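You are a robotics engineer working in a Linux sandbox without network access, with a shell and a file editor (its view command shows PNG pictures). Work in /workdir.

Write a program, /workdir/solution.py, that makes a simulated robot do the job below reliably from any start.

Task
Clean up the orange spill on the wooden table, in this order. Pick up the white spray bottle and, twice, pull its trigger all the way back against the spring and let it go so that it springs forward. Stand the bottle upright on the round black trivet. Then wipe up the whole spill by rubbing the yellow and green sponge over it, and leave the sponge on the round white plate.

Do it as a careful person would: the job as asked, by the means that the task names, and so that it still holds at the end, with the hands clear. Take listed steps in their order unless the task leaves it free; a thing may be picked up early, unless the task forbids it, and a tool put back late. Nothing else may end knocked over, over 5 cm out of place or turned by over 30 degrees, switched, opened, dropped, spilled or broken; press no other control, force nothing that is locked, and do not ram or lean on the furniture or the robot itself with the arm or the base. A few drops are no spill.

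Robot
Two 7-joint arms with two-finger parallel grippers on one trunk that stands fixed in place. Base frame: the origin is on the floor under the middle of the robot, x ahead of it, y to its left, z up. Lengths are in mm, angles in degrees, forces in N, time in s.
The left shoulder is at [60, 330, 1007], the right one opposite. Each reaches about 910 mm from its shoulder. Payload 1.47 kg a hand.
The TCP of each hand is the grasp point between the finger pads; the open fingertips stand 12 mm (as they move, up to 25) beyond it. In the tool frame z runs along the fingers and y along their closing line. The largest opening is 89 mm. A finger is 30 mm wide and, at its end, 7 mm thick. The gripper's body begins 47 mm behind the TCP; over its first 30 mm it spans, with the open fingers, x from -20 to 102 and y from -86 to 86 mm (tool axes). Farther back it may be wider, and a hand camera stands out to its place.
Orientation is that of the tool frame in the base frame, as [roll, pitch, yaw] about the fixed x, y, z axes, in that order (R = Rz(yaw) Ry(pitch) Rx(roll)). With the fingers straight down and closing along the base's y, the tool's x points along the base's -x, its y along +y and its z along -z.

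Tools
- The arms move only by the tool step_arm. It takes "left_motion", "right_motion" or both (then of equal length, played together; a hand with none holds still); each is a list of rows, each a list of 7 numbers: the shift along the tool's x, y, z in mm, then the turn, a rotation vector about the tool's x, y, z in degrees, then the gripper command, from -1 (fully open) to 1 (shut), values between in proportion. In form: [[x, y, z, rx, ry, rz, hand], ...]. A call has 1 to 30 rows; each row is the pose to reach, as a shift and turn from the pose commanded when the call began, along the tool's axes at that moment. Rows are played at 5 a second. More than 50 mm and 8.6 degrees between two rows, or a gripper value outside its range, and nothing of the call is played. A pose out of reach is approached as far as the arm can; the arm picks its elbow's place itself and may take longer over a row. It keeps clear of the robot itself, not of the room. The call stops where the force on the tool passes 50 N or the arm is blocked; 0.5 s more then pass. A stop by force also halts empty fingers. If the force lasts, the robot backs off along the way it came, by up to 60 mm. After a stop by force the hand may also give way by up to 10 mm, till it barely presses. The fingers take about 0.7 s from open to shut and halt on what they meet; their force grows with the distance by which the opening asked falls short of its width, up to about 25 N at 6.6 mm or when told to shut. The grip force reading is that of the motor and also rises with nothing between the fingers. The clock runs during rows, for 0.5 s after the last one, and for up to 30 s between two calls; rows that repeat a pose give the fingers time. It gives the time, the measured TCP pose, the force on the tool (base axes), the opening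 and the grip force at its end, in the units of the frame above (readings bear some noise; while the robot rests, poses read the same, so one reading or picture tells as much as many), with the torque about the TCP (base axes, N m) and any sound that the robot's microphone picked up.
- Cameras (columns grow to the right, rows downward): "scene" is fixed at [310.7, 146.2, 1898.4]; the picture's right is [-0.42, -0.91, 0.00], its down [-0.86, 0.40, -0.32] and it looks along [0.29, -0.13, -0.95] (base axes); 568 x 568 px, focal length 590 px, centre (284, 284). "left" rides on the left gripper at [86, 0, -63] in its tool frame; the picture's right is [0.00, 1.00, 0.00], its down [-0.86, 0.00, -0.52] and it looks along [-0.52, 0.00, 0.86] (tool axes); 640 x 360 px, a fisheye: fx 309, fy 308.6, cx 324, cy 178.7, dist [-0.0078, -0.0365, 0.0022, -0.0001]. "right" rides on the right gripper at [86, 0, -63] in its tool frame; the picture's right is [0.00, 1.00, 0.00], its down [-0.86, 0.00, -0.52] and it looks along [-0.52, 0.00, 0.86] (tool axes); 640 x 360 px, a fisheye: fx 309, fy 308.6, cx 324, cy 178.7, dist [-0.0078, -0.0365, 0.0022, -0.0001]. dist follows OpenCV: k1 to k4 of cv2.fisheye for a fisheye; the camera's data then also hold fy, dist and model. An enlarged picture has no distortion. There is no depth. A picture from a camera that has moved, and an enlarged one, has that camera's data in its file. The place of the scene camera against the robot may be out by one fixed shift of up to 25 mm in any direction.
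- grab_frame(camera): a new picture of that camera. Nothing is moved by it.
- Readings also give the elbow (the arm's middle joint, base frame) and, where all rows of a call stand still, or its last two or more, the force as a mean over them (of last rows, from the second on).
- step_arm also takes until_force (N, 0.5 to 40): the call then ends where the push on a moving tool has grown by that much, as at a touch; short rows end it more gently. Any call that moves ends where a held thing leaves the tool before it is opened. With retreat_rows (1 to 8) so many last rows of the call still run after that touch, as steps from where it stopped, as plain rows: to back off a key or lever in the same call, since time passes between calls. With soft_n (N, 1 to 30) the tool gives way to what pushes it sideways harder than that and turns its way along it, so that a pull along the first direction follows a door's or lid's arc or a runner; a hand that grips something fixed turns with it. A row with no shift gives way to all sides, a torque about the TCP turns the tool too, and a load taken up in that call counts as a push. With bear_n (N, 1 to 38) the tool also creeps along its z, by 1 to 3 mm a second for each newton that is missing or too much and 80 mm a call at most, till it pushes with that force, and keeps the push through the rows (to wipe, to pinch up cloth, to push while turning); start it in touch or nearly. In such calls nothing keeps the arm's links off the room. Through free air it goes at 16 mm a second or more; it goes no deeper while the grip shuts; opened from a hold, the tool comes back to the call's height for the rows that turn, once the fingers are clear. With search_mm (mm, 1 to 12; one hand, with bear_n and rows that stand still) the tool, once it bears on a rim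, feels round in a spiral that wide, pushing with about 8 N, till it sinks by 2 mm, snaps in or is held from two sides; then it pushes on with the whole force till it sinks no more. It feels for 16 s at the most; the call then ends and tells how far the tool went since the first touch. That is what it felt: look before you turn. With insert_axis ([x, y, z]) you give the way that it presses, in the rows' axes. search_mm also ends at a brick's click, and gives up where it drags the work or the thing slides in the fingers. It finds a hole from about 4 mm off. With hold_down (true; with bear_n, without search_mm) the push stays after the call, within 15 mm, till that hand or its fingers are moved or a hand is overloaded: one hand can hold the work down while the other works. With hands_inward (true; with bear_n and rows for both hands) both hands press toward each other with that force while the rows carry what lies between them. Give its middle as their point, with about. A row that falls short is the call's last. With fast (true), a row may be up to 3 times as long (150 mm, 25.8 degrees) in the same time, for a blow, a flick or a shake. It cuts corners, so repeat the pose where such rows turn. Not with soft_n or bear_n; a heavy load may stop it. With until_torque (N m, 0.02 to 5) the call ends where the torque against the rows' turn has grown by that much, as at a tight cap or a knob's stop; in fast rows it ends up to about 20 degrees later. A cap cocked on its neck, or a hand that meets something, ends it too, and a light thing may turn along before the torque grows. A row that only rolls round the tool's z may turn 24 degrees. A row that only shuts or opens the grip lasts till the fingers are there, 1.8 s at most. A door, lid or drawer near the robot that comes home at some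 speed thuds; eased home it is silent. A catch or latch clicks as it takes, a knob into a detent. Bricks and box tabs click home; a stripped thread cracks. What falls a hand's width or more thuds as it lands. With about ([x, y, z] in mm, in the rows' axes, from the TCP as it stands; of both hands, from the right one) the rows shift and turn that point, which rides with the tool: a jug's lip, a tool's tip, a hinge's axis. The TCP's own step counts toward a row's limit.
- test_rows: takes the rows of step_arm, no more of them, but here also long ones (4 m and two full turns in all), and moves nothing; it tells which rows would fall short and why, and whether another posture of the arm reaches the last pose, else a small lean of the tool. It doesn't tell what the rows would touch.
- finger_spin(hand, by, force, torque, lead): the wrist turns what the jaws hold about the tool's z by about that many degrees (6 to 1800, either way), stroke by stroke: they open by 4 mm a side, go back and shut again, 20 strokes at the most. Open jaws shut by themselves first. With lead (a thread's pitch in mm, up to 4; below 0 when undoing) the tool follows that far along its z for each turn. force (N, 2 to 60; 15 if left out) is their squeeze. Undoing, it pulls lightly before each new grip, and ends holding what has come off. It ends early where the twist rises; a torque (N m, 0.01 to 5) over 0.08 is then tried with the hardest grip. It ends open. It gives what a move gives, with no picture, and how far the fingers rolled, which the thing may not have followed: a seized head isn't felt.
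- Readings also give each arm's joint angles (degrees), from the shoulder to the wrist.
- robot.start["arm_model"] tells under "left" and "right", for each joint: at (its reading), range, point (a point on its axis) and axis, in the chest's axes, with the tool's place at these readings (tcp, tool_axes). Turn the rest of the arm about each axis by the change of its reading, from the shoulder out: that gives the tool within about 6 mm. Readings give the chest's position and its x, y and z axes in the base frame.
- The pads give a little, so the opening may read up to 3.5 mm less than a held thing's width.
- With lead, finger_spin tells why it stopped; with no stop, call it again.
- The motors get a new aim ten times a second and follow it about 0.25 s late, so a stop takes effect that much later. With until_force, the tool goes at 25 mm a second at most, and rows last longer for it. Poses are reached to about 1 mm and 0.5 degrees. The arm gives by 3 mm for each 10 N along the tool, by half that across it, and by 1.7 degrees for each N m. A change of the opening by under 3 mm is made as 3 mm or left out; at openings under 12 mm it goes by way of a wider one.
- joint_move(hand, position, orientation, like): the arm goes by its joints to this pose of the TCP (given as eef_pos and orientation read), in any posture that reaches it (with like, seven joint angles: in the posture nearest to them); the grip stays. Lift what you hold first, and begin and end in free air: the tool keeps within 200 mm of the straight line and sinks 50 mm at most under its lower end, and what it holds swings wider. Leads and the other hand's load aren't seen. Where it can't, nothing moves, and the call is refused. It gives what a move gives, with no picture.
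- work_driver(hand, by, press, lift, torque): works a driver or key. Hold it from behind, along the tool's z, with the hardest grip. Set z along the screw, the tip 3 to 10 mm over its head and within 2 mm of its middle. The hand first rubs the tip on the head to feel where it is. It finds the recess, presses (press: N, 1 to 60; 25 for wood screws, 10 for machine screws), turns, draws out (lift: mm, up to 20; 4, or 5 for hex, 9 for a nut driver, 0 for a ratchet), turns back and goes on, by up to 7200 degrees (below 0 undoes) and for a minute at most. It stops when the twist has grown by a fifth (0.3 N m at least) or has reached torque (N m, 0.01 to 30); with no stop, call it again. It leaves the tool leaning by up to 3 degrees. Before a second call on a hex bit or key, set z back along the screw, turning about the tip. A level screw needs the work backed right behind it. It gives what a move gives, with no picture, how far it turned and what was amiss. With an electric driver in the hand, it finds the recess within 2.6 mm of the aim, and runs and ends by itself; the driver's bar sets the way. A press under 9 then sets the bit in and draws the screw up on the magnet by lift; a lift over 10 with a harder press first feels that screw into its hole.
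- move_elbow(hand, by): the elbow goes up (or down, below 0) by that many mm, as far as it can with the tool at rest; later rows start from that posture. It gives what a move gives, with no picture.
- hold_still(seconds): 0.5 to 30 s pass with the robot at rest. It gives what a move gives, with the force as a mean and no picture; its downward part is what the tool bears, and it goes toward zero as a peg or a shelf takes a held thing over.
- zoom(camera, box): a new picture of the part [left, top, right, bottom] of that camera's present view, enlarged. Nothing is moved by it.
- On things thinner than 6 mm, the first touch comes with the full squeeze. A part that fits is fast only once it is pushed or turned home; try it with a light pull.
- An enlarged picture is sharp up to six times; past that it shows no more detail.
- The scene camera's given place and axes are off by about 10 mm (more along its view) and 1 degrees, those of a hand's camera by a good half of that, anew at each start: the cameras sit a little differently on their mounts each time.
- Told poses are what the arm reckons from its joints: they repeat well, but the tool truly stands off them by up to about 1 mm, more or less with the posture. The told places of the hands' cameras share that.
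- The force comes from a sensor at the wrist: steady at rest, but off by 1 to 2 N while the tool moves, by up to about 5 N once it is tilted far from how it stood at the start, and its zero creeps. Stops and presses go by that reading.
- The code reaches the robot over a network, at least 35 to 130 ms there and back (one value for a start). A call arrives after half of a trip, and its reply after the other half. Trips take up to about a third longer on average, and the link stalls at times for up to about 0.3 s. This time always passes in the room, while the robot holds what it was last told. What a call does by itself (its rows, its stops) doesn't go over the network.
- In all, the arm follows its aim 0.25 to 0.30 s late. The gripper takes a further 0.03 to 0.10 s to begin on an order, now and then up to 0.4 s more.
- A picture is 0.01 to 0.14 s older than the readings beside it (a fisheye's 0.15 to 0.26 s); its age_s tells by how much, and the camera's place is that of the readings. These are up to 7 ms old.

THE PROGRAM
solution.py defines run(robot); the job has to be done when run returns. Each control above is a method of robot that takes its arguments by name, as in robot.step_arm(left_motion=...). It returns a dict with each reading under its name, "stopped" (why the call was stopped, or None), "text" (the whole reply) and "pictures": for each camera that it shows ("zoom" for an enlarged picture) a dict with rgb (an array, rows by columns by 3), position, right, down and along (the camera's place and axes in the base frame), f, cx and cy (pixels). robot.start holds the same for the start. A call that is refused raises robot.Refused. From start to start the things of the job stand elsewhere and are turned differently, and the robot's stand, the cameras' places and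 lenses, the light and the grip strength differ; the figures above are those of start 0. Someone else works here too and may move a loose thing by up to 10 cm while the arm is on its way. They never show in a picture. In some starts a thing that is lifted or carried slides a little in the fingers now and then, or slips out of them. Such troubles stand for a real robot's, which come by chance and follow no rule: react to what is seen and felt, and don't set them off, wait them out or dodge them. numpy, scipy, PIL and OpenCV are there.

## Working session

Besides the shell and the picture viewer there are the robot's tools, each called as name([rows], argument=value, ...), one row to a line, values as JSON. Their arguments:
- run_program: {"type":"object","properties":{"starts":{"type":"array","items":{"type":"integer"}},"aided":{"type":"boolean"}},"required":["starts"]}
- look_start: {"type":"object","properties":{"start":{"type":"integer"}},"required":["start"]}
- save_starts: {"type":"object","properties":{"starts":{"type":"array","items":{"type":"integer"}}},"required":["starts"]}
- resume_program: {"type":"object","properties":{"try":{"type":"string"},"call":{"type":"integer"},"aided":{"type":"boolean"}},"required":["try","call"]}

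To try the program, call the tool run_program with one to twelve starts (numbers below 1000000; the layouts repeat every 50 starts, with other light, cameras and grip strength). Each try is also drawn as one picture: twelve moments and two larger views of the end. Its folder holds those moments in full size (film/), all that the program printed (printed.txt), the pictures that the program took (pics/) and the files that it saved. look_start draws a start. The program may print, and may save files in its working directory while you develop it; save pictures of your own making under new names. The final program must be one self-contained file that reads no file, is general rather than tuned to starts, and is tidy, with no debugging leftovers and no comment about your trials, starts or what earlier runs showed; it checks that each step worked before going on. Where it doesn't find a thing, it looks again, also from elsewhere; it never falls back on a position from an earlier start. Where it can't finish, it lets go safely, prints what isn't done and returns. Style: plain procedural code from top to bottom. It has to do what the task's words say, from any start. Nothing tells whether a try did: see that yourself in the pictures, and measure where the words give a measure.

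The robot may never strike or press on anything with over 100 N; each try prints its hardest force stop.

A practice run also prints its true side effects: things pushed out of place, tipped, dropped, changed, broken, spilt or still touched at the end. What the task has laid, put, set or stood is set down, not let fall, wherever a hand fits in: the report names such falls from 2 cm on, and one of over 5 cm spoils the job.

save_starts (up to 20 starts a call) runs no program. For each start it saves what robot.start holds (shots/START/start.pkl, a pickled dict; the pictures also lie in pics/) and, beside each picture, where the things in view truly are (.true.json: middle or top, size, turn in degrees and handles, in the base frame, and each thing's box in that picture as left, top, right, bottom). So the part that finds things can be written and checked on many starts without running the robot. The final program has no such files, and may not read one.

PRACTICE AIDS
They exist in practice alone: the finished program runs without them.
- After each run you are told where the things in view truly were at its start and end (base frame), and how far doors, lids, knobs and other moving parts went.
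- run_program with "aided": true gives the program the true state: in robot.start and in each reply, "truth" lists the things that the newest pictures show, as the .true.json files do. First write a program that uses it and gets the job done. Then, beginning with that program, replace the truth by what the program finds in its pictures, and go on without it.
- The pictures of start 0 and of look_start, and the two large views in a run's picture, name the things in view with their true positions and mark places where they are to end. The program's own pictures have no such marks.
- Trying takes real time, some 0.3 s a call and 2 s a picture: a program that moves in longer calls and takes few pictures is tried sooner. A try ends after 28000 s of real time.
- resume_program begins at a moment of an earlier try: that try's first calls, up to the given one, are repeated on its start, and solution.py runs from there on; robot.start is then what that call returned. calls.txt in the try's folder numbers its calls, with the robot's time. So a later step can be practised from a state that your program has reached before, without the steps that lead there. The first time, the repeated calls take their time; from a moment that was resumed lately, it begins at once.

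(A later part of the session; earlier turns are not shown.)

run_program(starts=[0,1,2,4,5,6,7,8], aided=true)

```text
start 0: the program crashed; ended at 14 s after 23 calls; force stops 0; side effects: sponge was laid on the spill, not wiped over it; picture: runs/005_start0/film.png
truly, at the start (base frame, mm): spray bottle middle [624.0, -77.0, 995.0], turned 61.0 degrees; spray bottle trigger middle [606.0, -109.0, 1085.0], turned to -0.0 degrees (shut 0.0, open 20.0); trivet middle [552.0, -294.0, 869.0], turned -72.0 degrees; sponge middle [495.0, 216.0, 876.0]; side plate middle [714.0, 286.0, 870.0], turned 14.0 degrees
truly, at the end (base frame, mm): spray bottle middle [624.0, -77.0, 995.0], turned 61.0 degrees; spray bottle trigger middle [606.0, -109.0, 1085.0], turned to -0.0 degrees (shut 0.0, open 20.0); trivet middle [552.0, -294.0, 869.0], turned -72.0 degrees; sponge middle [495.0, 216.0, 876.0]; side plate middle [714.0, 286.0, 870.0], turned 14.0 degrees
truly, parts that move: spray bottle trigger turns from 0 (shut) to 20 (open) degrees: -0 at the start, -0 to -0 on the way, -0 at the end
-18.9, -13.4, 90.9, -4.4, 107.5, -146.1] elbow [31.0, -367.9, 1301.1] F [0.2, -0.3, 0.0] T [0.04, 0.03, 0.0] gap 88.9 t 2.5
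go left [420.0, 250.0, 1230.0, -100.0, 80.0] err [-0.3, 0.0, 0.3, -0.1, -0.2] None [17.0, -13.3, -9.3, 87.1, 8.4, 106.1, -89.8] elbow [45.9, 342.9, 1304.0] F [-0.2, 0.3, 0.2] T [-0.05, -0.03, -0.01] gap 88.9 t 5.7
go right [420.0, -250.0, 1230.0, 100.0, 80.0] err [0.0, 0.1, -0.6, -0.1, -0.2] None [25.1, -13.5, -15.6, 87.1, 6.8, 106.0, -88.1] elbow [48.1, -350.8, 1304.2] F [0.3, -0.1, -0.6] T [0.03, 0.05, 0.01] gap 88.9 t 5.7
go left [380.0, 250.0, 1250.0, -20.0, 45.0] err [0.4, 0.5, -0.4, 0.3, 0.1] None [-6.4, -56.2, 6.7, 131.2, 22.4, 62.7, -22.9] elbow [-152.1, 299.9, 1213.1] F [0.6, -0.1, 0.2] T [0.02, 0.1, -0.04] gap 88.9 t 9.4
go right [380.0, -250.0, 1250.0, 20.0, 45.0] err [0.0, -0.2, -0.5, -0.0, -0.1] None [-0.6, -55.9, 4.4, 131.8, 17.5, 60.9, -19.2] elbow [-152.9, -324.0, 1214.1] F [-0.1, 1.1, 0.6] T [-0.12, 0.04, -0.11] gap 88.9 t 9.4
go left [450.0, 330.0, 1200.0, -60.0, 45.0] err [0.1, -0.9, 2.0, -0.5, 0.1] None [17.4, -31.7, -29.1, 117.3, 27.9, 75.8, -74.1] elbow [-42.2, 389.1, 1280.0] F [0.3, 0.5, -0.4] T [-0.1, 0.03, -0.09] gap 88.9 t 11.7
go right [450.0, -330.0, 1200.0, 60.0, 45.0] err [0.1, 0.5, 0.4, 0.4, -0.2] None [25.1, -34.6, -33.7, 118.2, 23.5, 73.2, -70.6] elbow [-46.0, -412.1, 1273.0] F [-0.2, 0.2, 0.1] T [-0.04, -0.01, -0.03] gap 88.9 t 11.7
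go left [380.0, 250.0, 1250.0, -20.0, 45.0] err [0.7, -0.4, -0.6, 0.2, -0.0] None [-5.3, -56.0, 6.4, 131.3, 21.5, 62.3, -22.1] elbow [-151.8, 303.9, 1213.9] F [0.2, -0.5, -0.4] T [0.05, 0.01, -0.01] gap 88.9 t 14.0
go right [380.0, -250.0, 1250.0, 20.0, 45.0] err [0.6, 0.7, 1.2, -0.4, 0.2] None [-0.1, -55.4, 4.3, 131.1, 16.9, 61.2, -18.1] elbow [-152.0, -326.1, 1215.9] F [0.2, 1.1, 0.5] T [-0.11, 0.06, -0.09] gap 88.9 t 14.0
Traceback (most recent call last):
  File "solution.py", line 142, in run
    r = see(robot, tag="home")
  File "solution.py", line 120, in see
    print("  SEE", tag, r["t"], "bottle", b["centre"], b["yaw"], b["tilt"], "trig", T.get("spray bottle trigger", {}).get("now"), "sponge", T["sponge"]["centre"], T["sponge"]["top_z"], "trivet", T["trivet"]["centre"], "plate", T["side plate"]["centre"])
                        ~^^^^^
KeyError: 't'

start 1: the program crashed; ended at 15 s after 23 calls; force stops 0; side effects: sponge was laid on the spill, not wiped over it; picture: runs/005_start1/film.png
truly, at the start (base frame, mm): spray bottle middle [677.0, -125.0, 995.0], turned 94.0 degrees; spray bottle trigger middle [680.0, -161.0, 1085.0], turned to -0.0 degrees (shut 0.0, open 20.0); trivet middle [566.0, -298.0, 869.0], turned -82.0 degrees; sponge middle [500.0, -67.0, 876.0]; side plate middle [705.0, 188.0, 870.0], turned 75.0 degrees
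truly, at the end (base frame, mm): spray bottle middle [677.0, -125.0, 995.0], turned 94.0 degrees; spray bottle trigger middle [680.0, -161.0, 1085.0], turned to -0.0 degrees (shut 0.0, open 20.0); trivet middle [566.0, -298.0, 869.0], turned -82.0 degrees; sponge middle [500.0, -67.0, 876.0]; side plate middle [705.0, 188.0, 870.0], turned 75.0 degrees
truly, parts that move: spray bottle trigger turns from 0 (shut) to 20 (open) degrees: -0 at the start, -0 to -0 on the way, -0 at the end
3.2, -31.8, 90.6, -12.5, 109.1, -137.1] elbow [56.0, -409.1, 1293.9] F [-0.5, -0.2, 0.1] T [0.03, -0.06, 0.01] gap 88.8 t 2.7
go left [420.0, 250.0, 1230.0, -100.0, 80.0] err [1.1, 0.7, 0.5, 0.2, 0.3] None [50.4, -16.6, -33.8, 87.0, 0.4, 105.4, -82.1] elbow [55.9, 380.9, 1300.0] F [-0.1, -0.1, -0.4] T [0.01, -0.01, 0.01] gap 88.8 t 6.1
go right [420.0, -250.0, 1230.0, 100.0, 80.0] err [0.4, 0.8, -0.5, 0.3, 0.2] None [53.4, -17.3, -35.7, 87.3, -0.4, 105.4, -81.5] elbow [56.9, -386.1, 1298.9] F [0.2, -0.1, 0.2] T [0.01, 0.03, 0.01] gap 88.8 t 6.1
go left [380.0, 250.0, 1250.0, -20.0, 45.0] err [0.4, 0.3, -0.3, -0.2, -0.0] None [17.1, -55.7, -3.5, 132.1, 1.9, 58.9, -6.5] elbow [-141.9, 395.9, 1214.8] F [0.3, 0.7, -0.9] T [-0.09, -0.03, -0.08] gap 88.8 t 9.9
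go right [380.0, -250.0, 1250.0, 20.0, 45.0] err [0.3, 0.0, -0.6, -0.4, 0.1] None [18.4, -55.8, -3.8, 132.2, 0.2, 58.8, -4.8] elbow [-141.0, -400.0, 1215.1] F [-0.2, 0.2, -0.4] T [-0.02, -0.06, 0.0] gap 88.8 t 9.9
go left [450.0, 330.0, 1200.0, -60.0, 45.0] err [-1.2, 0.0, 0.9, 0.0, 0.2] None [45.6, -45.6, -43.3, 118.9, 6.6, 69.4, -56.2] elbow [-42.1, 486.0, 1239.0] F [-0.3, 0.3, -1.0] T [-0.12, -0.07, 0.01] gap 88.8 t 12.4
go right [450.0, -330.0, 1200.0, 60.0, 45.0] err [0.2, -0.1, -0.1, 0.2, -0.1] None [47.6, -46.8, -44.3, 119.0, 5.0, 69.0, -55.3] elbow [-40.0, -493.0, 1235.0] F [-0.3, 0.1, -0.3] T [0.01, -0.06, -0.01] gap 88.8 t 12.4
go left [380.0, 250.0, 1250.0, -20.0, 45.0] err [0.2, 0.2, -0.7, 0.5, -0.0] None [15.7, -55.8, -2.7, 132.2, 2.7, 58.7, -6.7] elbow [-144.2, 390.0, 1215.0] F [0.4, 0.4, -0.7] T [-0.07, -0.01, -0.06] gap 88.8 t 14.7
go right [380.0, -250.0, 1250.0, 20.0, 45.0] err [0.0, -0.5, 1.0, -0.1, 0.1] None [17.3, -55.6, -3.5, 131.7, 1.5, 59.2, -6.0] elbow [-142.0, -395.9, 1216.2] F [0.2, -0.4, -0.4] T [0.03, -0.02, 0.05] gap 88.8 t 14.7
Traceback (most recent call last):
  File "solution.py", line 142, in run
    r = see(robot, tag="home")
  File "solution.py", line 120, in see
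    print("  SEE", tag, r["t"], "bottle", b["centre"], b["yaw"], b["tilt"], "trig", T.get("spray bottle trigger", {}).get("now"), "sponge", T["sponge"]["centre"], T["sponge"]["top_z"], "trivet", T["trivet"]["centre"], "plate", T["side plate"]["centre"])
                        ~^^^^^
KeyError: 't'

start 2: the program crashed; ended at 13 s after 23 calls; force stops 0; side effects: sponge was laid on the spill, not wiped over it; picture: runs/005_start2/film.png
truly, at the start (base frame, mm): spray bottle middle [723.0, -52.0, 995.0], turned 82.0 degrees; spray bottle trigger middle [717.0, -89.0, 1085.0], turned to -0.0 degrees (shut 0.0, open 20.0); trivet middle [640.0, -352.0, 869.0], turned 69.0 degrees; sponge middle [557.0, 49.0, 876.0]; side plate middle [597.0, 369.0, 870.0], turned 57.0 degrees
truly, at the end (base frame, mm): spray bottle middle [723.0, -52.0, 995.0], turned 82.0 degrees; spray bottle trigger middle [717.0, -89.0, 1085.0], turned to -0.0 degrees (shut 0.0, open 20.0); trivet middle [640.0, -352.0, 869.0], turned 69.0 degrees; sponge middle [557.0, 49.0, 876.0]; side plate middle [597.0, 369.0, 870.0], turned 57.0 degrees
truly, parts that move: spray bottle trigger turns from 0 (shut) to 20 (open) degrees: -0 at the start, -0 to -0 on the way, -0 at the end
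-19.7, -18.3, 91.2, -6.2, 107.5, -144.1] elbow [35.1, -378.0, 1300.0] F [-0.1, -0.3, 0.1] T [0.04, -0.01, -0.01] gap 88.7 t 2.5
go left [420.0, 250.0, 1230.0, -100.0, 80.0] err [0.3, 0.4, 0.9, 0.2, -0.1] None [45.6, -15.7, -30.7, 86.8, 2.2, 105.7, -83.5] elbow [54.1, 373.9, 1301.1] F [0.0, -0.4, -0.2] T [0.04, -0.01, -0.01] gap 88.7 t 5.7
go right [420.0, -250.0, 1230.0, 100.0, 80.0] err [0.0, -0.2, 0.5, 0.0, 0.1] None [31.6, -14.0, -20.4, 86.9, 5.2, 105.9, -86.8] elbow [50.0, -357.9, 1302.9] F [0.1, 0.3, -0.1] T [-0.02, 0.01, -0.01] gap 88.7 t 5.7
go left [380.0, 250.0, 1250.0, -20.0, 45.0] err [-0.3, -0.8, -0.7, -0.3, -0.1] None [14.4, -55.8, -2.1, 132.3, 4.4, 58.8, -8.5] elbow [-146.1, 385.0, 1214.9] F [0.3, -0.1, -0.1] T [0.01, 0.01, -0.03] gap 88.7 t 9.2
go right [380.0, -250.0, 1250.0, 20.0, 45.0] err [-0.3, -0.1, -0.3, -0.1, -0.2] None [5.0, -55.8, 2.1, 132.1, 12.4, 59.7, -15.0] elbow [-152.0, -346.9, 1215.1] F [0.3, -0.5, -0.2] T [0.07, 0.03, 0.04] gap 88.7 t 9.2
go left [450.0, 330.0, 1200.0, -60.0, 45.0] err [-0.3, 0.5, 0.4, 0.1, 0.1] None [43.9, -44.4, -42.8, 118.9, 8.3, 69.4, -57.7] elbow [-42.9, 479.0, 1243.1] F [0.0, -0.4, 0.1] T [0.07, 0.0, 0.01] gap 88.7 t 11.2
go right [450.0, -330.0, 1200.0, 60.0, 45.0] err [-0.2, 0.5, 0.1, 0.3, -0.1] None [32.4, -37.6, -37.7, 118.4, 18.6, 71.7, -66.4] elbow [-46.0, -435.2, 1264.1] F [0.0, 0.0, -0.2] T [0.03, -0.01, -0.03] gap 88.7 t 11.2
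go left [380.0, 250.0, 1250.0, -20.0, 45.0] err [0.3, -0.2, -0.3, 0.1, 0.0] None [14.4, -55.7, -2.1, 132.1, 4.2, 58.9, -8.2] elbow [-144.8, 385.0, 1216.0] F [0.4, -0.2, 0.1] T [0.03, 0.03, -0.01] gap 88.7 t 13.1
go right [380.0, -250.0, 1250.0, 20.0, 45.0] err [1.6, -0.3, -0.1, -0.4, 0.3] None [4.9, -55.2, 2.0, 131.4, 12.4, 60.2, -14.6] elbow [-150.1, -345.9, 1216.9] F [0.4, -0.4, -0.2] T [0.08, 0.01, 0.04] gap 88.7 t 13.1
Traceback (most recent call last):
  File "solution.py", line 142, in run
    r = see(robot, tag="home")
  File "solution.py", line 120, in see
    print("  SEE", tag, r["t"], "bottle", b["centre"], b["yaw"], b["tilt"], "trig", T.get("spray bottle trigger", {}).get("now"), "sponge", T["sponge"]["centre"], T["sponge"]["top_z"], "trivet", T["trivet"]["centre"], "plate", T["side plate"]["centre"])
                        ~^^^^^
KeyError: 't'

start 4: the program crashed; ended at 13 s after 23 calls; force stops 0; side effects: sponge was laid on the spill, not wiped over it; picture: runs/005_start4/film.png
truly, at the start (base frame, mm): spray bottle middle [648.0, -71.0, 995.0], turned -140.0 degrees; spray bottle trigger middle [676.0, -47.0, 1085.0], turned to -0.0 degrees (shut 0.0, open 20.0); trivet middle [515.0, -335.0, 869.0], turned 113.0 degrees; sponge middle [511.0, -43.0, 876.0]; side plate middle [654.0, 255.0, 870.0], turned -98.0 degrees
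truly, at the end (base frame, mm): spray bottle middle [648.0, -71.0, 995.0], turned -140.0 degrees; spray bottle trigger middle [676.0, -47.0, 1085.0], turned to -0.0 degrees (shut 0.0, open 20.0); trivet middle [515.0, -335.0, 869.0], turned 113.0 degrees; sponge middle [511.0, -43.0, 876.0]; side plate middle [654.0, 255.0, 870.0], turned -98.0 degrees
truly, parts that move: spray bottle trigger turns from 0 (shut) to 20 (open) degrees: -0 at the start, -0 to -0 on the way, -0 at the end
67.7, -23.5, -32.5, 90.6, -12.9, 109.1, -136.8] elbow [57.0, -411.0, 1293.1] F [0.0, -0.1, 0.0] T [0.01, 0.0, 0.0] gap 88.9 t 2.6
go left [420.0, 250.0, 1230.0, -100.0, 80.0] err [0.3, 0.3, 0.6, 0.3, 0.3] None [23.3, -13.4, -14.0, 86.9, 6.8, 106.0, -88.1] elbow [48.0, 348.9, 1304.1] F [-0.2, 0.3, -0.1] T [-0.04, -0.04, 0.0] gap 88.9 t 5.6
go right [420.0, -250.0, 1230.0, 100.0, 80.0] err [-0.7, 0.5, 0.9, 0.0, 0.1] None [51.5, -16.9, -34.4, 87.0, 0.3, 105.7, -81.8] elbow [55.9, -383.2, 1299.9] F [-0.3, 0.1, 0.1] T [-0.02, -0.04, 0.01] gap 88.9 t 5.6
go left [380.0, 250.0, 1250.0, -20.0, 45.0] err [0.2, 0.1, -0.7, -0.2, -0.1] None [-1.7, -55.8, 4.7, 131.6, 18.9, 61.4, -20.3] elbow [-153.2, 319.0, 1215.0] F [-0.5, 0.0, -0.2] T [0.0, -0.07, 0.02] gap 88.9 t 9.0
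go right [380.0, -250.0, 1250.0, 20.0, 45.0] err [0.0, 0.2, -0.9, -0.0, -0.0] None [18.7, -55.9, -4.0, 132.3, -0.1, 58.7, -4.9] elbow [-140.8, -401.9, 1215.1] F [0.0, 0.3, 0.0] T [-0.03, 0.01, -0.04] gap 88.9 t 9.0
go left [450.0, 330.0, 1200.0, -60.0, 45.0] err [-0.7, -0.2, 0.6, -0.1, -0.1] None [23.0, -34.1, -32.5, 118.2, 24.6, 73.8, -71.2] elbow [-45.9, 405.9, 1274.9] F [0.3, 0.4, 0.0] T [-0.03, 0.03, -0.05] gap 88.9 t 11.2
go right [450.0, -330.0, 1200.0, 60.0, 45.0] err [0.4, -0.2, 0.1, 0.0, -0.2] None [47.6, -47.2, -44.2, 119.4, 4.6, 68.5, -54.9] elbow [-41.0, -495.0, 1233.9] F [-0.3, 0.5, 0.0] T [-0.04, -0.02, -0.06] gap 88.9 t 11.2
go left [380.0, 250.0, 1250.0, -20.0, 45.0] err [0.7, -0.4, -0.3, 0.1, 0.3] None [-1.3, -55.5, 4.7, 131.3, 18.0, 61.6, -19.3] elbow [-152.2, 320.9, 1215.9] F [-0.2, 0.3, 0.0] T [-0.02, 0.0, -0.02] gap 88.9 t 13.2
go right [380.0, -250.0, 1250.0, 20.0, 45.0] err [0.1, -0.2, 0.2, 0.0, 0.2] None [17.7, -55.7, -3.7, 131.8, 1.2, 59.1, -5.9] elbow [-141.0, -398.1, 1216.2] F [0.2, 0.1, 0.3] T [-0.02, 0.05, 0.0] gap 88.9 t 13.2
Traceback (most recent call last):
  File "solution.py", line 142, in run
    r = see(robot, tag="home")
  File "solution.py", line 120, in see
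    print("  SEE", tag, r["t"], "bottle", b["centre"], b["yaw"], b["tilt"], "trig", T.get("spray bottle trigger", {}).get("now"), "sponge", T["sponge"]["centre"], T["sponge"]["top_z"], "trivet", T["trivet"]["centre"], "plate", T["side plate"]["centre"])
                        ~^^^^^
KeyError: 't'

start 5: the program crashed; ended at 14 s after 23 calls; force stops 0; side effects: sponge was laid on the spill, not wiped over it; picture: runs/005_start5/film.png
truly, at the start (base frame, mm): spray bottle middle [529.0, 8.0, 995.0], turned 164.0 degrees; spray bottle trigger middle [565.0, -2.0, 1085.0], turned to -0.0 degrees (shut 0.0, open 20.0); trivet middle [722.0, -336.0, 869.0], turned 101.0 degrees; sponge middle [493.0, 132.0, 876.0]; side plate middle [528.0, 407.0, 870.0], turned 108.0 degrees
truly, at the end (base frame, mm): spray bottle middle [529.0, 8.0, 995.0], turned 164.0 degrees; spray bottle trigger middle [565.0, -2.0, 1085.0], turned to -0.0 degrees (shut 0.0, open 20.0); trivet middle [722.0, -336.0, 869.0], turned 101.0 degrees; sponge middle [493.0, 132.0, 876.0]; side plate middle [528.0, 407.0, 870.0], turned 108.0 degrees
truly, parts that move: spray bottle trigger turns from 0 (shut) to 20 (open) degrees: -0 at the start, -0 to -0 on the way, -0 at the end
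.0, -18.6, -8.0, 91.3, -2.4, 107.0, -148.4] elbow [25.0, -357.9, 1300.9] F [-0.1, -0.2, -0.4] T [0.03, -0.02, -0.01] gap 88.7 t 2.7
go left [420.0, 250.0, 1230.0, -100.0, 80.0] err [0.2, -0.9, 1.1, 0.1, -0.1] None [45.3, -15.7, -30.4, 86.9, 2.3, 105.6, -83.5] elbow [54.0, 374.1, 1301.1] F [0.0, 0.1, -0.2] T [-0.01, -0.01, 0.0] gap 88.7 t 5.8
go right [420.0, -250.0, 1230.0, 100.0, 80.0] err [-0.4, -0.4, 0.8, 0.1, 0.3] None [18.2, -13.1, -10.0, 86.7, 7.7, 106.4, -89.5] elbow [47.9, -344.1, 1304.2] F [0.1, 0.2, 0.2] T [-0.04, 0.02, 0.0] gap 88.7 t 5.8
go left [380.0, 250.0, 1250.0, -20.0, 45.0] err [-0.3, 0.1, -0.3, 0.0, -0.1] None [14.0, -55.8, -2.0, 132.2, 4.5, 58.9, -8.5] elbow [-145.8, 383.0, 1214.9] F [0.0, -0.7, -1.2] T [0.05, -0.1, 0.07] gap 88.7 t 9.3
go right [380.0, -250.0, 1250.0, 20.0, 45.0] err [0.4, 0.3, -0.3, -0.3, 0.1] None [-5.4, -56.0, 6.4, 131.2, 21.6, 62.4, -22.2] elbow [-151.8, -303.9, 1214.0] F [0.0, -0.7, 0.8] T [0.01, 0.09, 0.05] gap 88.7 t 9.3
go left [450.0, 330.0, 1200.0, -60.0, 45.0] err [0.2, -0.5, 0.1, -0.3, 0.0] None [43.9, -44.1, -42.9, 118.8, 8.8, 69.6, -58.4] elbow [-42.0, 478.1, 1243.8] F [0.1, -0.8, -1.4] T [-0.03, -0.04, 0.03] gap 88.7 t 11.5
go right [450.0, -330.0, 1200.0, 60.0, 45.0] err [-0.1, -0.2, 0.9, 0.1, 0.0] None [18.3, -32.1, -29.8, 117.5, 27.3, 75.3, -73.3] elbow [-42.8, -391.1, 1280.0] F [0.3, -0.7, 1.4] T [-0.08, 0.1, 0.05] gap 88.7 t 11.5
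go left [380.0, 250.0, 1250.0, -20.0, 45.0] err [0.8, -0.1, -0.7, 0.4, 0.4] None [13.8, -55.3, -1.7, 131.8, 4.3, 59.3, -8.1] elbow [-144.0, 382.0, 1217.1] F [-0.3, -0.3, -1.0] T [0.01, -0.1, 0.03] gap 88.7 t 13.6
go right [380.0, -250.0, 1250.0, 20.0, 45.0] err [0.4, 0.5, -0.7, -0.0, -0.0] None [-4.5, -56.0, 6.0, 131.5, 20.9, 62.0, -21.7] elbow [-152.9, -308.0, 1213.9] F [-0.1, -0.9, 1.3] T [0.04, 0.11, 0.08] gap 88.7 t 13.6
Traceback (most recent call last):
  File "solution.py", line 142, in run
    r = see(robot, tag="home")
  File "solution.py", line 120, in see
    print("  SEE", tag, r["t"], "bottle", b["centre"], b["yaw"], b["tilt"], "trig", T.get("spray bottle trigger", {}).get("now"), "sponge", T["sponge"]["centre"], T["sponge"]["top_z"], "trivet", T["trivet"]["centre"], "plate", T["side plate"]["centre"])
                        ~^^^^^
KeyError: 't'

start 6: the program crashed; ended at 24 s after 25 calls; force stops 0; side effects: sponge was laid on the spill, not wiped over it; picture: runs/005_start6/film.png
truly, at the start (base frame, mm): spray bottle middle [530.0, -186.0, 995.0], turned -20.0 degrees; spray bottle trigger middle [495.0, -174.0, 1085.0], turned to -0.0 degrees (shut 0.0, open 20.0); trivet middle [568.0, -480.0, 869.0], turned 22.0 degrees; sponge middle [447.0, 48.0, 876.0]; side plate middle [631.0, 264.0, 870.0], turned -73.0 degrees
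truly, at the end (base frame, mm): spray bottle middle [530.0, -186.0, 995.0], turned -20.0 degrees; spray bottle trigger middle [495.0, -174.0, 1085.0], turned to -0.0 degrees (shut 0.0, open 20.0); trivet middle [568.0, -480.0, 869.0], turned 22.0 degrees; sponge middle [447.0, 48.0, 876.0]; side plate middle [631.0, 264.0, 870.0], turned -73.0 degrees
truly, parts that move: spray bottle trigger turns from 0 (shut) to 20 (open) degrees: -0 at the start, -0 to -0 on the way, -0 at the end
20.0, -21.4, 90.7, -7.7, 108.1, -143.0] elbow [40.1, -384.0, 1299.0] F [-0.4, 0.0, -0.1] T [0.0, -0.05, 0.0] gap 88.8 t 12.8
go left [420.0, 250.0, 1230.0, -100.0, 80.0] err [1.1, 0.0, -0.7, 0.0, 0.0] None [15.3, -13.0, -7.9, 87.0, 8.6, 106.2, -90.1] elbow [47.1, 340.9, 1304.1] F [0.2, -0.4, -0.3] T [0.05, 0.03, 0.01] gap 88.8 t 15.9
go right [420.0, -250.0, 1230.0, 100.0, 80.0] err [0.0, 0.1, 0.3, -0.2, 0.1] None [35.8, -14.4, -23.5, 87.0, 4.3, 105.8, -85.6] elbow [51.0, -362.1, 1303.1] F [-0.1, -0.1, -0.2] T [0.01, -0.01, 0.0] gap 88.8 t 15.9
go left [380.0, 250.0, 1250.0, -20.0, 45.0] err [-0.3, 0.3, -0.3, -0.0, -0.1] None [-7.8, -56.4, 7.2, 131.2, 23.7, 63.2, -24.1] elbow [-153.1, 293.9, 1212.1] F [0.3, 0.6, -0.8] T [-0.11, -0.05, -0.08] gap 88.8 t 19.3
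go right [380.0, -250.0, 1250.0, 20.0, 45.0] err [0.3, -0.5, -1.1, -0.2, 0.1] None [8.3, -55.6, 0.5, 132.1, 9.5, 59.4, -12.5] elbow [-150.0, -359.8, 1215.9] F [0.6, 0.3, -0.2] T [-0.03, 0.04, -0.02] gap 88.8 t 19.3
go left [450.0, 330.0, 1200.0, -60.0, 45.0] err [-0.8, 0.2, 0.6, -0.3, 0.1] None [15.3, -31.4, -27.9, 117.6, 28.8, 75.9, -74.9] elbow [-42.9, 382.9, 1281.0] F [-0.2, -0.8, -0.9] T [-0.01, -0.07, 0.06] gap 88.8 t 21.4
go right [450.0, -330.0, 1200.0, 60.0, 45.0] err [-0.4, 0.9, -0.1, 0.4, -0.4] None [36.6, -40.0, -39.9, 118.8, 15.5, 70.6, -63.8] elbow [-45.8, -450.8, 1257.1] F [0.5, 0.1, -0.5] T [0.03, 0.01, 0.03] gap 88.8 t 21.4
go left [380.0, 250.0, 1250.0, -20.0, 45.0] err [0.9, 0.0, 0.7, 0.3, 0.2] None [-7.4, -55.8, 7.1, 130.7, 23.3, 63.3, -23.3] elbow [-151.1, 296.1, 1215.0] F [0.4, 0.9, -0.1] T [-0.11, 0.04, -0.1] gap 88.8 t 23.6
go right [380.0, -250.0, 1250.0, 20.0, 45.0] err [-0.4, 0.3, 0.7, -0.3, 0.0] None [8.1, -55.5, 0.7, 131.8, 9.7, 59.6, -12.5] elbow [-150.1, -359.0, 1216.0] F [0.3, 0.4, -0.1] T [-0.04, 0.0, -0.03] gap 88.8 t 23.6
Traceback (most recent call last):
  File "solution.py", line 142, in run
    r = see(robot, tag="home")
  File "solution.py", line 120, in see
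    print("  SEE", tag, r["t"], "bottle", b["centre"], b["yaw"], b["tilt"], "trig", T.get("spray bottle trigger", {}).get("now"), "sponge", T["sponge"]["centre"], T["sponge"]["top_z"], "trivet", T["trivet"]["centre"], "plate", T["side plate"]["centre"])
                        ~^^^^^
KeyError: 't'

start 7: the program crashed; ended at 14 s after 23 calls; force stops 0; side effects: sponge was laid on the spill, not wiped over it; picture: runs/005_start7/film.png
truly, at the start (base frame, mm): spray bottle middle [506.0, -104.0, 995.0], turned -25.0 degrees; spray bottle trigger middle [472.0, -89.0, 1085.0], turned to -0.0 degrees (shut 0.0, open 20.0); trivet middle [522.0, -309.0, 869.0], turned -45.0 degrees; sponge middle [514.0, 54.0, 876.0]; side plate middle [602.0, 358.0, 870.0], turned 120.0 degrees
truly, at the end (base frame, mm): spray bottle middle [506.0, -104.0, 995.0], turned -25.0 degrees; spray bottle trigger middle [472.0, -89.0, 1085.0], turned to -0.0 degrees (shut 0.0, open 20.0); trivet middle [522.0, -309.0, 869.0], turned -45.0 degrees; sponge middle [514.0, 54.0, 876.0]; side plate middle [602.0, 358.0, 870.0], turned 120.0 degrees
truly, parts that move: spray bottle trigger turns from 0 (shut) to 20 (open) degrees: -0 at the start, -0 to -0 on the way, -0 at the end
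21.3, -26.4, 90.7, -9.7, 108.3, -140.4] elbow [46.2, -395.0, 1297.0] F [0.1, -0.1, -0.2] T [0.02, 0.01, -0.01] gap 88.8 t 2.6
go left [420.0, 250.0, 1230.0, -100.0, 80.0] err [-0.7, 0.6, 0.1, 0.3, -0.1] None [50.5, -16.9, -33.9, 87.3, 0.7, 105.5, -81.9] elbow [55.1, 382.1, 1300.1] F [0.0, -0.4, -0.2] T [0.05, 0.01, 0.0] gap 88.8 t 5.8
go right [420.0, -250.0, 1230.0, 100.0, 80.0] err [0.5, 0.2, -0.4, -0.1, 0.1] None [42.6, -15.0, -28.6, 86.8, 2.9, 105.8, -84.2] elbow [54.0, -370.0, 1301.7] F [-0.2, -0.1, -0.4] T [0.03, -0.02, -0.01] gap 88.8 t 5.8
go left [380.0, 250.0, 1250.0, -20.0, 45.0] err [0.4, 0.4, -0.2, 0.2, 0.1] None [16.9, -55.6, -3.2, 132.0, 1.7, 58.9, -6.3] elbow [-142.0, 394.2, 1215.9] F [-0.7, -0.5, -0.5] T [0.03, -0.11, 0.06] gap 88.8 t 9.4
go right [380.0, -250.0, 1250.0, 20.0, 45.0] err [-0.8, -0.8, -0.3, -0.1, -0.6] None [12.5, -56.2, -1.4, 132.7, 6.0, 58.5, -9.7] elbow [-148.9, -378.0, 1214.1] F [0.4, 0.7, 1.7] T [-0.13, 0.22, -0.06] gap 88.8 t 9.4
go left [450.0, 330.0, 1200.0, -60.0, 45.0] err [0.9, -0.8, -0.2, -0.1, -0.1] None [45.8, -45.6, -43.5, 119.2, 6.7, 68.8, -56.7] elbow [-41.2, 486.0, 1239.0] F [-1.0, -0.9, -0.5] T [0.03, -0.11, 0.13] gap 88.8 t 11.9
go right [450.0, -330.0, 1200.0, 60.0, 45.0] err [0.3, 0.4, 0.3, 0.1, 0.4] None [41.0, -42.2, -41.6, 118.6, 11.0, 70.1, -60.1] elbow [-44.1, -466.9, 1250.0] F [0.0, 0.1, 1.1] T [-0.09, 0.06, -0.01] gap 88.8 t 11.9
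go left [380.0, 250.0, 1250.0, -20.0, 45.0] err [-0.4, 0.4, 0.6, 0.0, 0.4] None [16.8, -55.4, -3.2, 131.5, 2.0, 59.5, -6.4] elbow [-142.0, 393.9, 1215.8] F [-0.6, -0.4, -0.3] T [0.03, -0.06, 0.04] gap 88.8 t 14.3
go right [380.0, -250.0, 1250.0, 20.0, 45.0] err [0.5, 0.0, -0.2, 0.0, 0.1] None [12.0, -55.5, -1.1, 131.9, 6.3, 59.2, -10.1] elbow [-147.1, -375.0, 1216.1] F [0.6, 1.0, 1.6] T [-0.15, 0.21, -0.08] gap 88.8 t 14.3
Traceback (most recent call last):
  File "solution.py", line 142, in run
    r = see(robot, tag="home")
  File "solution.py", line 120, in see
    print("  SEE", tag, r["t"], "bottle", b["centre"], b["yaw"], b["tilt"], "trig", T.get("spray bottle trigger", {}).get("now"), "sponge", T["sponge"]["centre"], T["sponge"]["top_z"], "trivet", T["trivet"]["centre"], "plate", T["side plate"]["centre"])
                        ~^^^^^
KeyError: 't'

start 8: the program crashed; ended at 13 s after 23 calls; force stops 0; side effects: sponge was laid on the spill, not wiped over it; picture: runs/005_start8/film.png
truly, at the start (base frame, mm): spray bottle middle [558.0, -75.0, 995.0], turned 58.0 degrees; spray bottle trigger middle [539.0, -106.0, 1085.0], turned to -0.0 degrees (shut 0.0, open 20.0); trivet middle [578.0, -292.0, 869.0], turned 104.0 degrees; sponge middle [443.0, 105.0, 876.0]; side plate middle [595.0, 345.0, 870.0], turned -126.0 degrees
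truly, at the end (base frame, mm): spray bottle middle [558.0, -75.0, 995.0], turned 58.0 degrees; spray bottle trigger middle [539.0, -106.0, 1085.0], turned to -0.0 degrees (shut 0.0, open 20.0); trivet middle [578.0, -292.0, 869.0], turned 104.0 degrees; sponge middle [443.0, 105.0, 876.0]; side plate middle [595.0, 345.0, 870.0], turned -126.0 degrees
truly, parts that move: spray bottle trigger turns from 0 (shut) to 20 (open) degrees: -0 at the start, -0 to -0 on the way, -0 at the end
.2, -15.5, 91.0, -5.0, 107.5, -145.5] elbow [31.9, -371.9, 1300.0] F [0.1, 0.4, 0.1] T [-0.08, 0.03, 0.01] gap 88.8 t 2.6
go left [420.0, 250.0, 1230.0, -100.0, 80.0] err [0.6, -0.6, 0.8, 0.3, 0.3] None [14.8, -12.9, -7.3, 86.6, 8.4, 106.3, -89.7] elbow [48.1, 340.2, 1303.8] F [0.3, -0.3, 0.3] T [0.06, 0.06, -0.01] gap 88.8 t 5.6
go right [420.0, -250.0, 1230.0, 100.0, 80.0] err [0.7, -0.2, 0.7, -0.3, -0.0] None [27.8, -13.7, -17.5, 86.9, 6.1, 105.8, -87.3] elbow [49.0, -354.0, 1304.2] F [0.2, -0.1, -0.5] T [0.02, 0.04, 0.01] gap 88.8 t 5.6
go left [380.0, 250.0, 1250.0, -20.0, 45.0] err [-0.3, 0.8, -0.4, -0.4, 0.1] None [-7.9, -56.3, 7.0, 131.1, 24.0, 63.5, -24.7] elbow [-151.9, 294.0, 1213.0] F [-0.3, -0.4, -0.5] T [0.03, -0.02, 0.01] gap 88.8 t 9.2
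go right [380.0, -250.0, 1250.0, 20.0, 45.0] err [-0.4, 0.1, -0.2, 0.5, 0.0] None [2.9, -55.7, 2.8, 131.8, 14.9, 60.5, -17.3] elbow [-152.1, -337.9, 1215.1] F [-0.4, -1.3, -1.8] T [0.23, -0.2, 0.12] gap 88.8 t 9.2
go left [450.0, 330.0, 1200.0, -60.0, 45.0] err [-0.5, 0.5, 0.2, 0.1, -0.3] None [14.7, -31.6, -27.5, 118.1, 29.2, 75.5, -75.2] elbow [-44.0, 381.9, 1281.0] F [-0.4, -0.9, 0.0] T [0.15, 0.03, 0.03] gap 88.8 t 11.3
go right [450.0, -330.0, 1200.0, 60.0, 45.0] err [-0.3, -0.2, 0.5, 0.0, -0.0] None [28.9, -36.4, -35.7, 118.5, 20.6, 72.1, -68.0] elbow [-47.1, -424.0, 1268.2] F [0.0, -1.0, -1.8] T [0.26, -0.07, 0.04] gap 88.8 t 11.3
go left [380.0, 250.0, 1250.0, -20.0, 45.0] err [1.3, -0.7, -0.1, 0.2, 0.6] None [-8.0, -55.6, 7.4, 130.5, 23.6, 63.7, -23.7] elbow [-149.0, 294.0, 1215.1] F [-0.5, -0.5, -0.9] T [0.05, -0.08, 0.03] gap 88.8 t 13.3
go right [380.0, -250.0, 1250.0, 20.0, 45.0] err [0.6, -0.2, -0.6, -0.6, 0.5] None [2.5, -55.3, 3.2, 131.3, 14.4, 60.8, -16.1] elbow [-150.9, -336.1, 1217.1] F [-0.4, -1.4, -1.8] T [0.22, -0.19, 0.12] gap 88.8 t 13.3
Traceback (most recent call last):
  File "solution.py", line 142, in run
    r = see(robot, tag="home")
  File "solution.py", line 120, in see
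    print("  SEE", tag, r["t"], "bottle", b["centre"], b["yaw"], b["tilt"], "trig", T.get("spray bottle trigger", {}).get("now"), "sponge", T["sponge"]["centre"], T["sponge"]["top_z"], "trivet", T["trivet"]["centre"], "plate", T["side plate"]["centre"])
                        ~^^^^^
KeyError: 't'
```

```bash
cd /workdir; sed -i 's/tag, r\["t"\], "bottle"/tag, S["r"]["t"], "bottle"/' solution.py; cat >> solution.py <<'E'

import sys
_run = run
def run(robot):
    old = sys.stdout
    sys.stdout = open("log.txt", "w", buffering=1)
    try: _run(robot)
    finally: sys.stdout = old
E
cp solution.py dev/aided1.py
```

```text
(no output)
```

run_program(starts=[0,1,2,4,5,6,7,8], aided=true)

```text
start 0: the program ran to its end; ended at 89 s after 78 calls; force stops 0; side effects: none; picture: runs/006_start0/film.png
truly, at the start (base frame, mm): spray bottle middle [624.0, -77.0, 995.0], turned 61.0 degrees; spray bottle trigger middle [606.0, -109.0, 1085.0], turned to -0.0 degrees (shut 0.0, open 20.0); trivet middle [552.0, -294.0, 869.0], turned -72.0 degrees; sponge middle [495.0, 216.0, 876.0]; side plate middle [714.0, 286.0, 870.0], turned 14.0 degrees
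truly, at the end (base frame, mm): spray bottle middle [554.0, -292.0, 1013.0], turned 10.0 degrees; spray bottle trigger middle [518.0, -298.0, 1103.0], turned to -0.0 degrees (shut 0.0, open 20.0); trivet middle [552.0, -294.0, 869.0], turned -72.0 degrees; sponge middle [714.0, 286.0, 882.0]; side plate middle [714.0, 286.0, 870.0], turned 14.0 degrees
truly, parts that move: spray bottle trigger turns from 0 (shut) to 20 (open) degrees: -0 at the start, -0 to 20 on the way, -0 at the end; hot plate dial turns from 0 (shut) to -240 (open) degrees: -0 at the start, -0 to -0 on the way, -0 at the end

start 1: the program ran to its end; ended at 94 s after 78 calls; force stops 0; side effects: none; picture: runs/006_start1/film.png
truly, at the start (base frame, mm): spray bottle middle [677.0, -125.0, 995.0], turned 94.0 degrees; spray bottle trigger middle [680.0, -161.0, 1085.0], turned to -0.0 degrees (shut 0.0, open 20.0); trivet middle [566.0, -298.0, 869.0], turned -82.0 degrees; sponge middle [500.0, -67.0, 876.0]; side plate middle [705.0, 188.0, 870.0], turned 75.0 degrees
truly, at the end (base frame, mm): spray bottle middle [562.0, -299.0, 1013.0], turned 10.0 degrees; spray bottle trigger middle [526.0, -305.0, 1103.0], turned to -0.0 degrees (shut 0.0, open 20.0); trivet middle [566.0, -298.0, 869.0], turned -82.0 degrees; sponge middle [705.0, 187.0, 882.0]; side plate middle [705.0, 188.0, 870.0], turned 75.0 degrees
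truly, parts that move: spray bottle trigger turns from 0 (shut) to 20 (open) degrees: -0 at the start, -0 to 20 on the way, -0 at the end; hot plate dial turns from 0 (shut) to -240 (open) degrees: -0 at the start, -0 to -0 on the way, -0 at the end

start 2: the program ran to its end; ended at 122 s after 109 calls; force stops 0; side effects: none; picture: runs/006_start2/film.png
truly, at the start (base frame, mm): spray bottle middle [723.0, -52.0, 995.0], turned 82.0 degrees; spray bottle trigger middle [717.0, -89.0, 1085.0], turned to -0.0 degrees (shut 0.0, open 20.0); trivet middle [640.0, -352.0, 869.0], turned 69.0 degrees; sponge middle [557.0, 49.0, 876.0]; side plate middle [597.0, 369.0, 870.0], turned 57.0 degrees
truly, at the end (base frame, mm): spray bottle middle [637.0, -354.0, 1013.0], turned 10.0 degrees; spray bottle trigger middle [601.0, -360.0, 1103.0], turned to -0.0 degrees (shut 0.0, open 20.0); trivet middle [640.0, -353.0, 869.0], turned 69.0 degrees; sponge middle [597.0, 368.0, 882.0]; side plate middle [597.0, 369.0, 870.0], turned 57.0 degrees
truly, parts that move: spray bottle trigger turns from 0 (shut) to 20 (open) degrees: -0 at the start, -0 to 20 on the way, -0 at the end; hot plate dial turns from 0 (shut) to -240 (open) degrees: -0 at the start, -0 to -0 on the way, -0 at the end

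start 4: the program ran to its end; ended at 84 s after 78 calls; force stops 0; side effects: none; picture: runs/006_start4/film.png
truly, at the start (base frame, mm): spray bottle middle [648.0, -71.0, 995.0], turned -140.0 degrees; spray bottle trigger middle [676.0, -47.0, 1085.0], turned to -0.0 degrees (shut 0.0, open 20.0); trivet middle [515.0, -335.0, 869.0], turned 113.0 degrees; sponge middle [511.0, -43.0, 876.0]; side plate middle [654.0, 255.0, 870.0], turned -98.0 degrees
truly, at the end (base frame, mm): spray bottle middle [524.0, -337.0, 1013.0], turned -170.0 degrees; spray bottle trigger middle [560.0, -331.0, 1103.0], turned to -0.0 degrees (shut 0.0, open 20.0); trivet middle [515.0, -335.0, 869.0], turned 113.0 degrees; sponge middle [654.0, 255.0, 882.0]; side plate middle [654.0, 255.0, 870.0], turned -98.0 degrees
truly, parts that move: spray bottle trigger turns from 0 (shut) to 20 (open) degrees: -0 at the start, -0 to 20 on the way, -0 at the end; hot plate dial turns from 0 (shut) to -240 (open) degrees: -0 at the start, -0 to -0 on the way, -0 at the end

start 5: the program ran to its end; ended at 92 s after 78 calls; force stops 0; side effects: none; picture: runs/006_start5/film.png
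truly, at the start (base frame, mm): spray bottle middle [529.0, 8.0, 995.0], turned 164.0 degrees; spray bottle trigger middle [565.0, -2.0, 1085.0], turned to -0.0 degrees (shut 0.0, open 20.0); trivet middle [722.0, -336.0, 869.0], turned 101.0 degrees; sponge middle [493.0, 132.0, 876.0]; side plate middle [528.0, 407.0, 870.0], turned 108.0 degrees
truly, at the end (base frame, mm): spray bottle middle [729.0, -336.0, 1013.0], turned -170.0 degrees; spray bottle trigger middle [765.0, -329.0, 1103.0], turned to -0.0 degrees (shut 0.0, open 20.0); trivet middle [722.0, -336.0, 869.0], turned 101.0 degrees; sponge middle [528.0, 408.0, 882.0]; side plate middle [528.0, 407.0, 870.0], turned 108.0 degrees
truly, parts that move: spray bottle trigger turns from 0 (shut) to 20 (open) degrees: -0 at the start, -0 to 20 on the way, -0 at the end; hot plate dial turns from 0 (shut) to -240 (open) degrees: -0 at the start, -0 to -0 on the way, -0 at the end

start 6: the program ran to its end; ended at 104 s after 81 calls; force stops 0; side effects: none; picture: runs/006_start6/film.png
truly, at the start (base frame, mm): spray bottle middle [530.0, -186.0, 995.0], turned -20.0 degrees; spray bottle trigger middle [495.0, -174.0, 1085.0], turned to -0.0 degrees (shut 0.0, open 20.0); trivet middle [568.0, -480.0, 869.0], turned 22.0 degrees; sponge middle [447.0, 48.0, 876.0]; side plate middle [631.0, 264.0, 870.0], turned -73.0 degrees
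truly, at the end (base frame, mm): spray bottle middle [564.0, -480.0, 1013.0], turned 10.0 degrees; spray bottle trigger middle [528.0, -487.0, 1103.0], turned to -0.0 degrees (shut 0.0, open 20.0); trivet middle [568.0, -480.0, 869.0], turned 22.0 degrees; sponge middle [631.0, 264.0, 882.0]; side plate middle [631.0, 264.0, 870.0], turned -73.0 degrees
truly, parts that move: spray bottle trigger turns from 0 (shut) to 20 (open) degrees: -0 at the start, -0 to 20 on the way, -0 at the end; hot plate dial turns from 0 (shut) to -240 (open) degrees: -0 at the start, -0 to -0 on the way, -0 at the end

start 7: the program ran to its end; ended at 88 s after 78 calls; force stops 0; side effects: none; picture: runs/006_start7/film.png
truly, at the start (base frame, mm): spray bottle middle [506.0, -104.0, 995.0], turned -25.0 degrees; spray bottle trigger middle [472.0, -89.0, 1085.0], turned to -0.0 degrees (shut 0.0, open 20.0); trivet middle [522.0, -309.0, 869.0], turned -45.0 degrees; sponge middle [514.0, 54.0, 876.0]; side plate middle [602.0, 358.0, 870.0], turned 120.0 degrees
truly, at the end (base frame, mm): spray bottle middle [521.0, -310.0, 1013.0], turned 10.0 degrees; spray bottle trigger middle [485.0, -317.0, 1103.0], turned to -0.0 degrees (shut 0.0, open 20.0); trivet middle [522.0, -309.0, 869.0], turned -45.0 degrees; sponge middle [601.0, 358.0, 882.0]; side plate middle [602.0, 358.0, 870.0], turned 120.0 degrees
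truly, parts that move: spray bottle trigger turns from 0 (shut) to 20 (open) degrees: -0 at the start, -0 to 20 on the way, -0 at the end; hot plate dial turns from 0 (shut) to -240 (open) degrees: -0 at the start, -0 to -0 on the way, -0 at the end

start 8: the program ran to its end; ended at 86 s after 78 calls; force stops 0; side effects: none; picture: runs/006_start8/film.png
truly, at the start (base frame, mm): spray bottle middle [558.0, -75.0, 995.0], turned 58.0 degrees; spray bottle trigger middle [539.0, -106.0, 1085.0], turned to -0.0 degrees (shut 0.0, open 20.0); trivet middle [578.0, -292.0, 869.0], turned 104.0 degrees; sponge middle [443.0, 105.0, 876.0]; side plate middle [595.0, 345.0, 870.0], turned -126.0 degrees
truly, at the end (base frame, mm): spray bottle middle [581.0, -292.0, 1013.0], turned 10.0 degrees; spray bottle trigger middle [545.0, -298.0, 1103.0], turned to -0.0 degrees (shut 0.0, open 20.0); trivet middle [578.0, -292.0, 869.0], turned 104.0 degrees; sponge middle [595.0, 343.0, 882.0]; side plate middle [595.0, 345.0, 870.0], turned -126.0 degrees; salt dish middle [740.0, 60.0, 872.0], turned -91.0 degrees
truly, parts that move: spray bottle trigger turns from 0 (shut) to 20 (open) degrees: -0 at the start, -0 to 20 on the way, -0 at the end; hot plate dial turns from 0 (shut) to -240 (open) degrees: -0 at the start, -0 to -0 on the way, -0 at the end
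```

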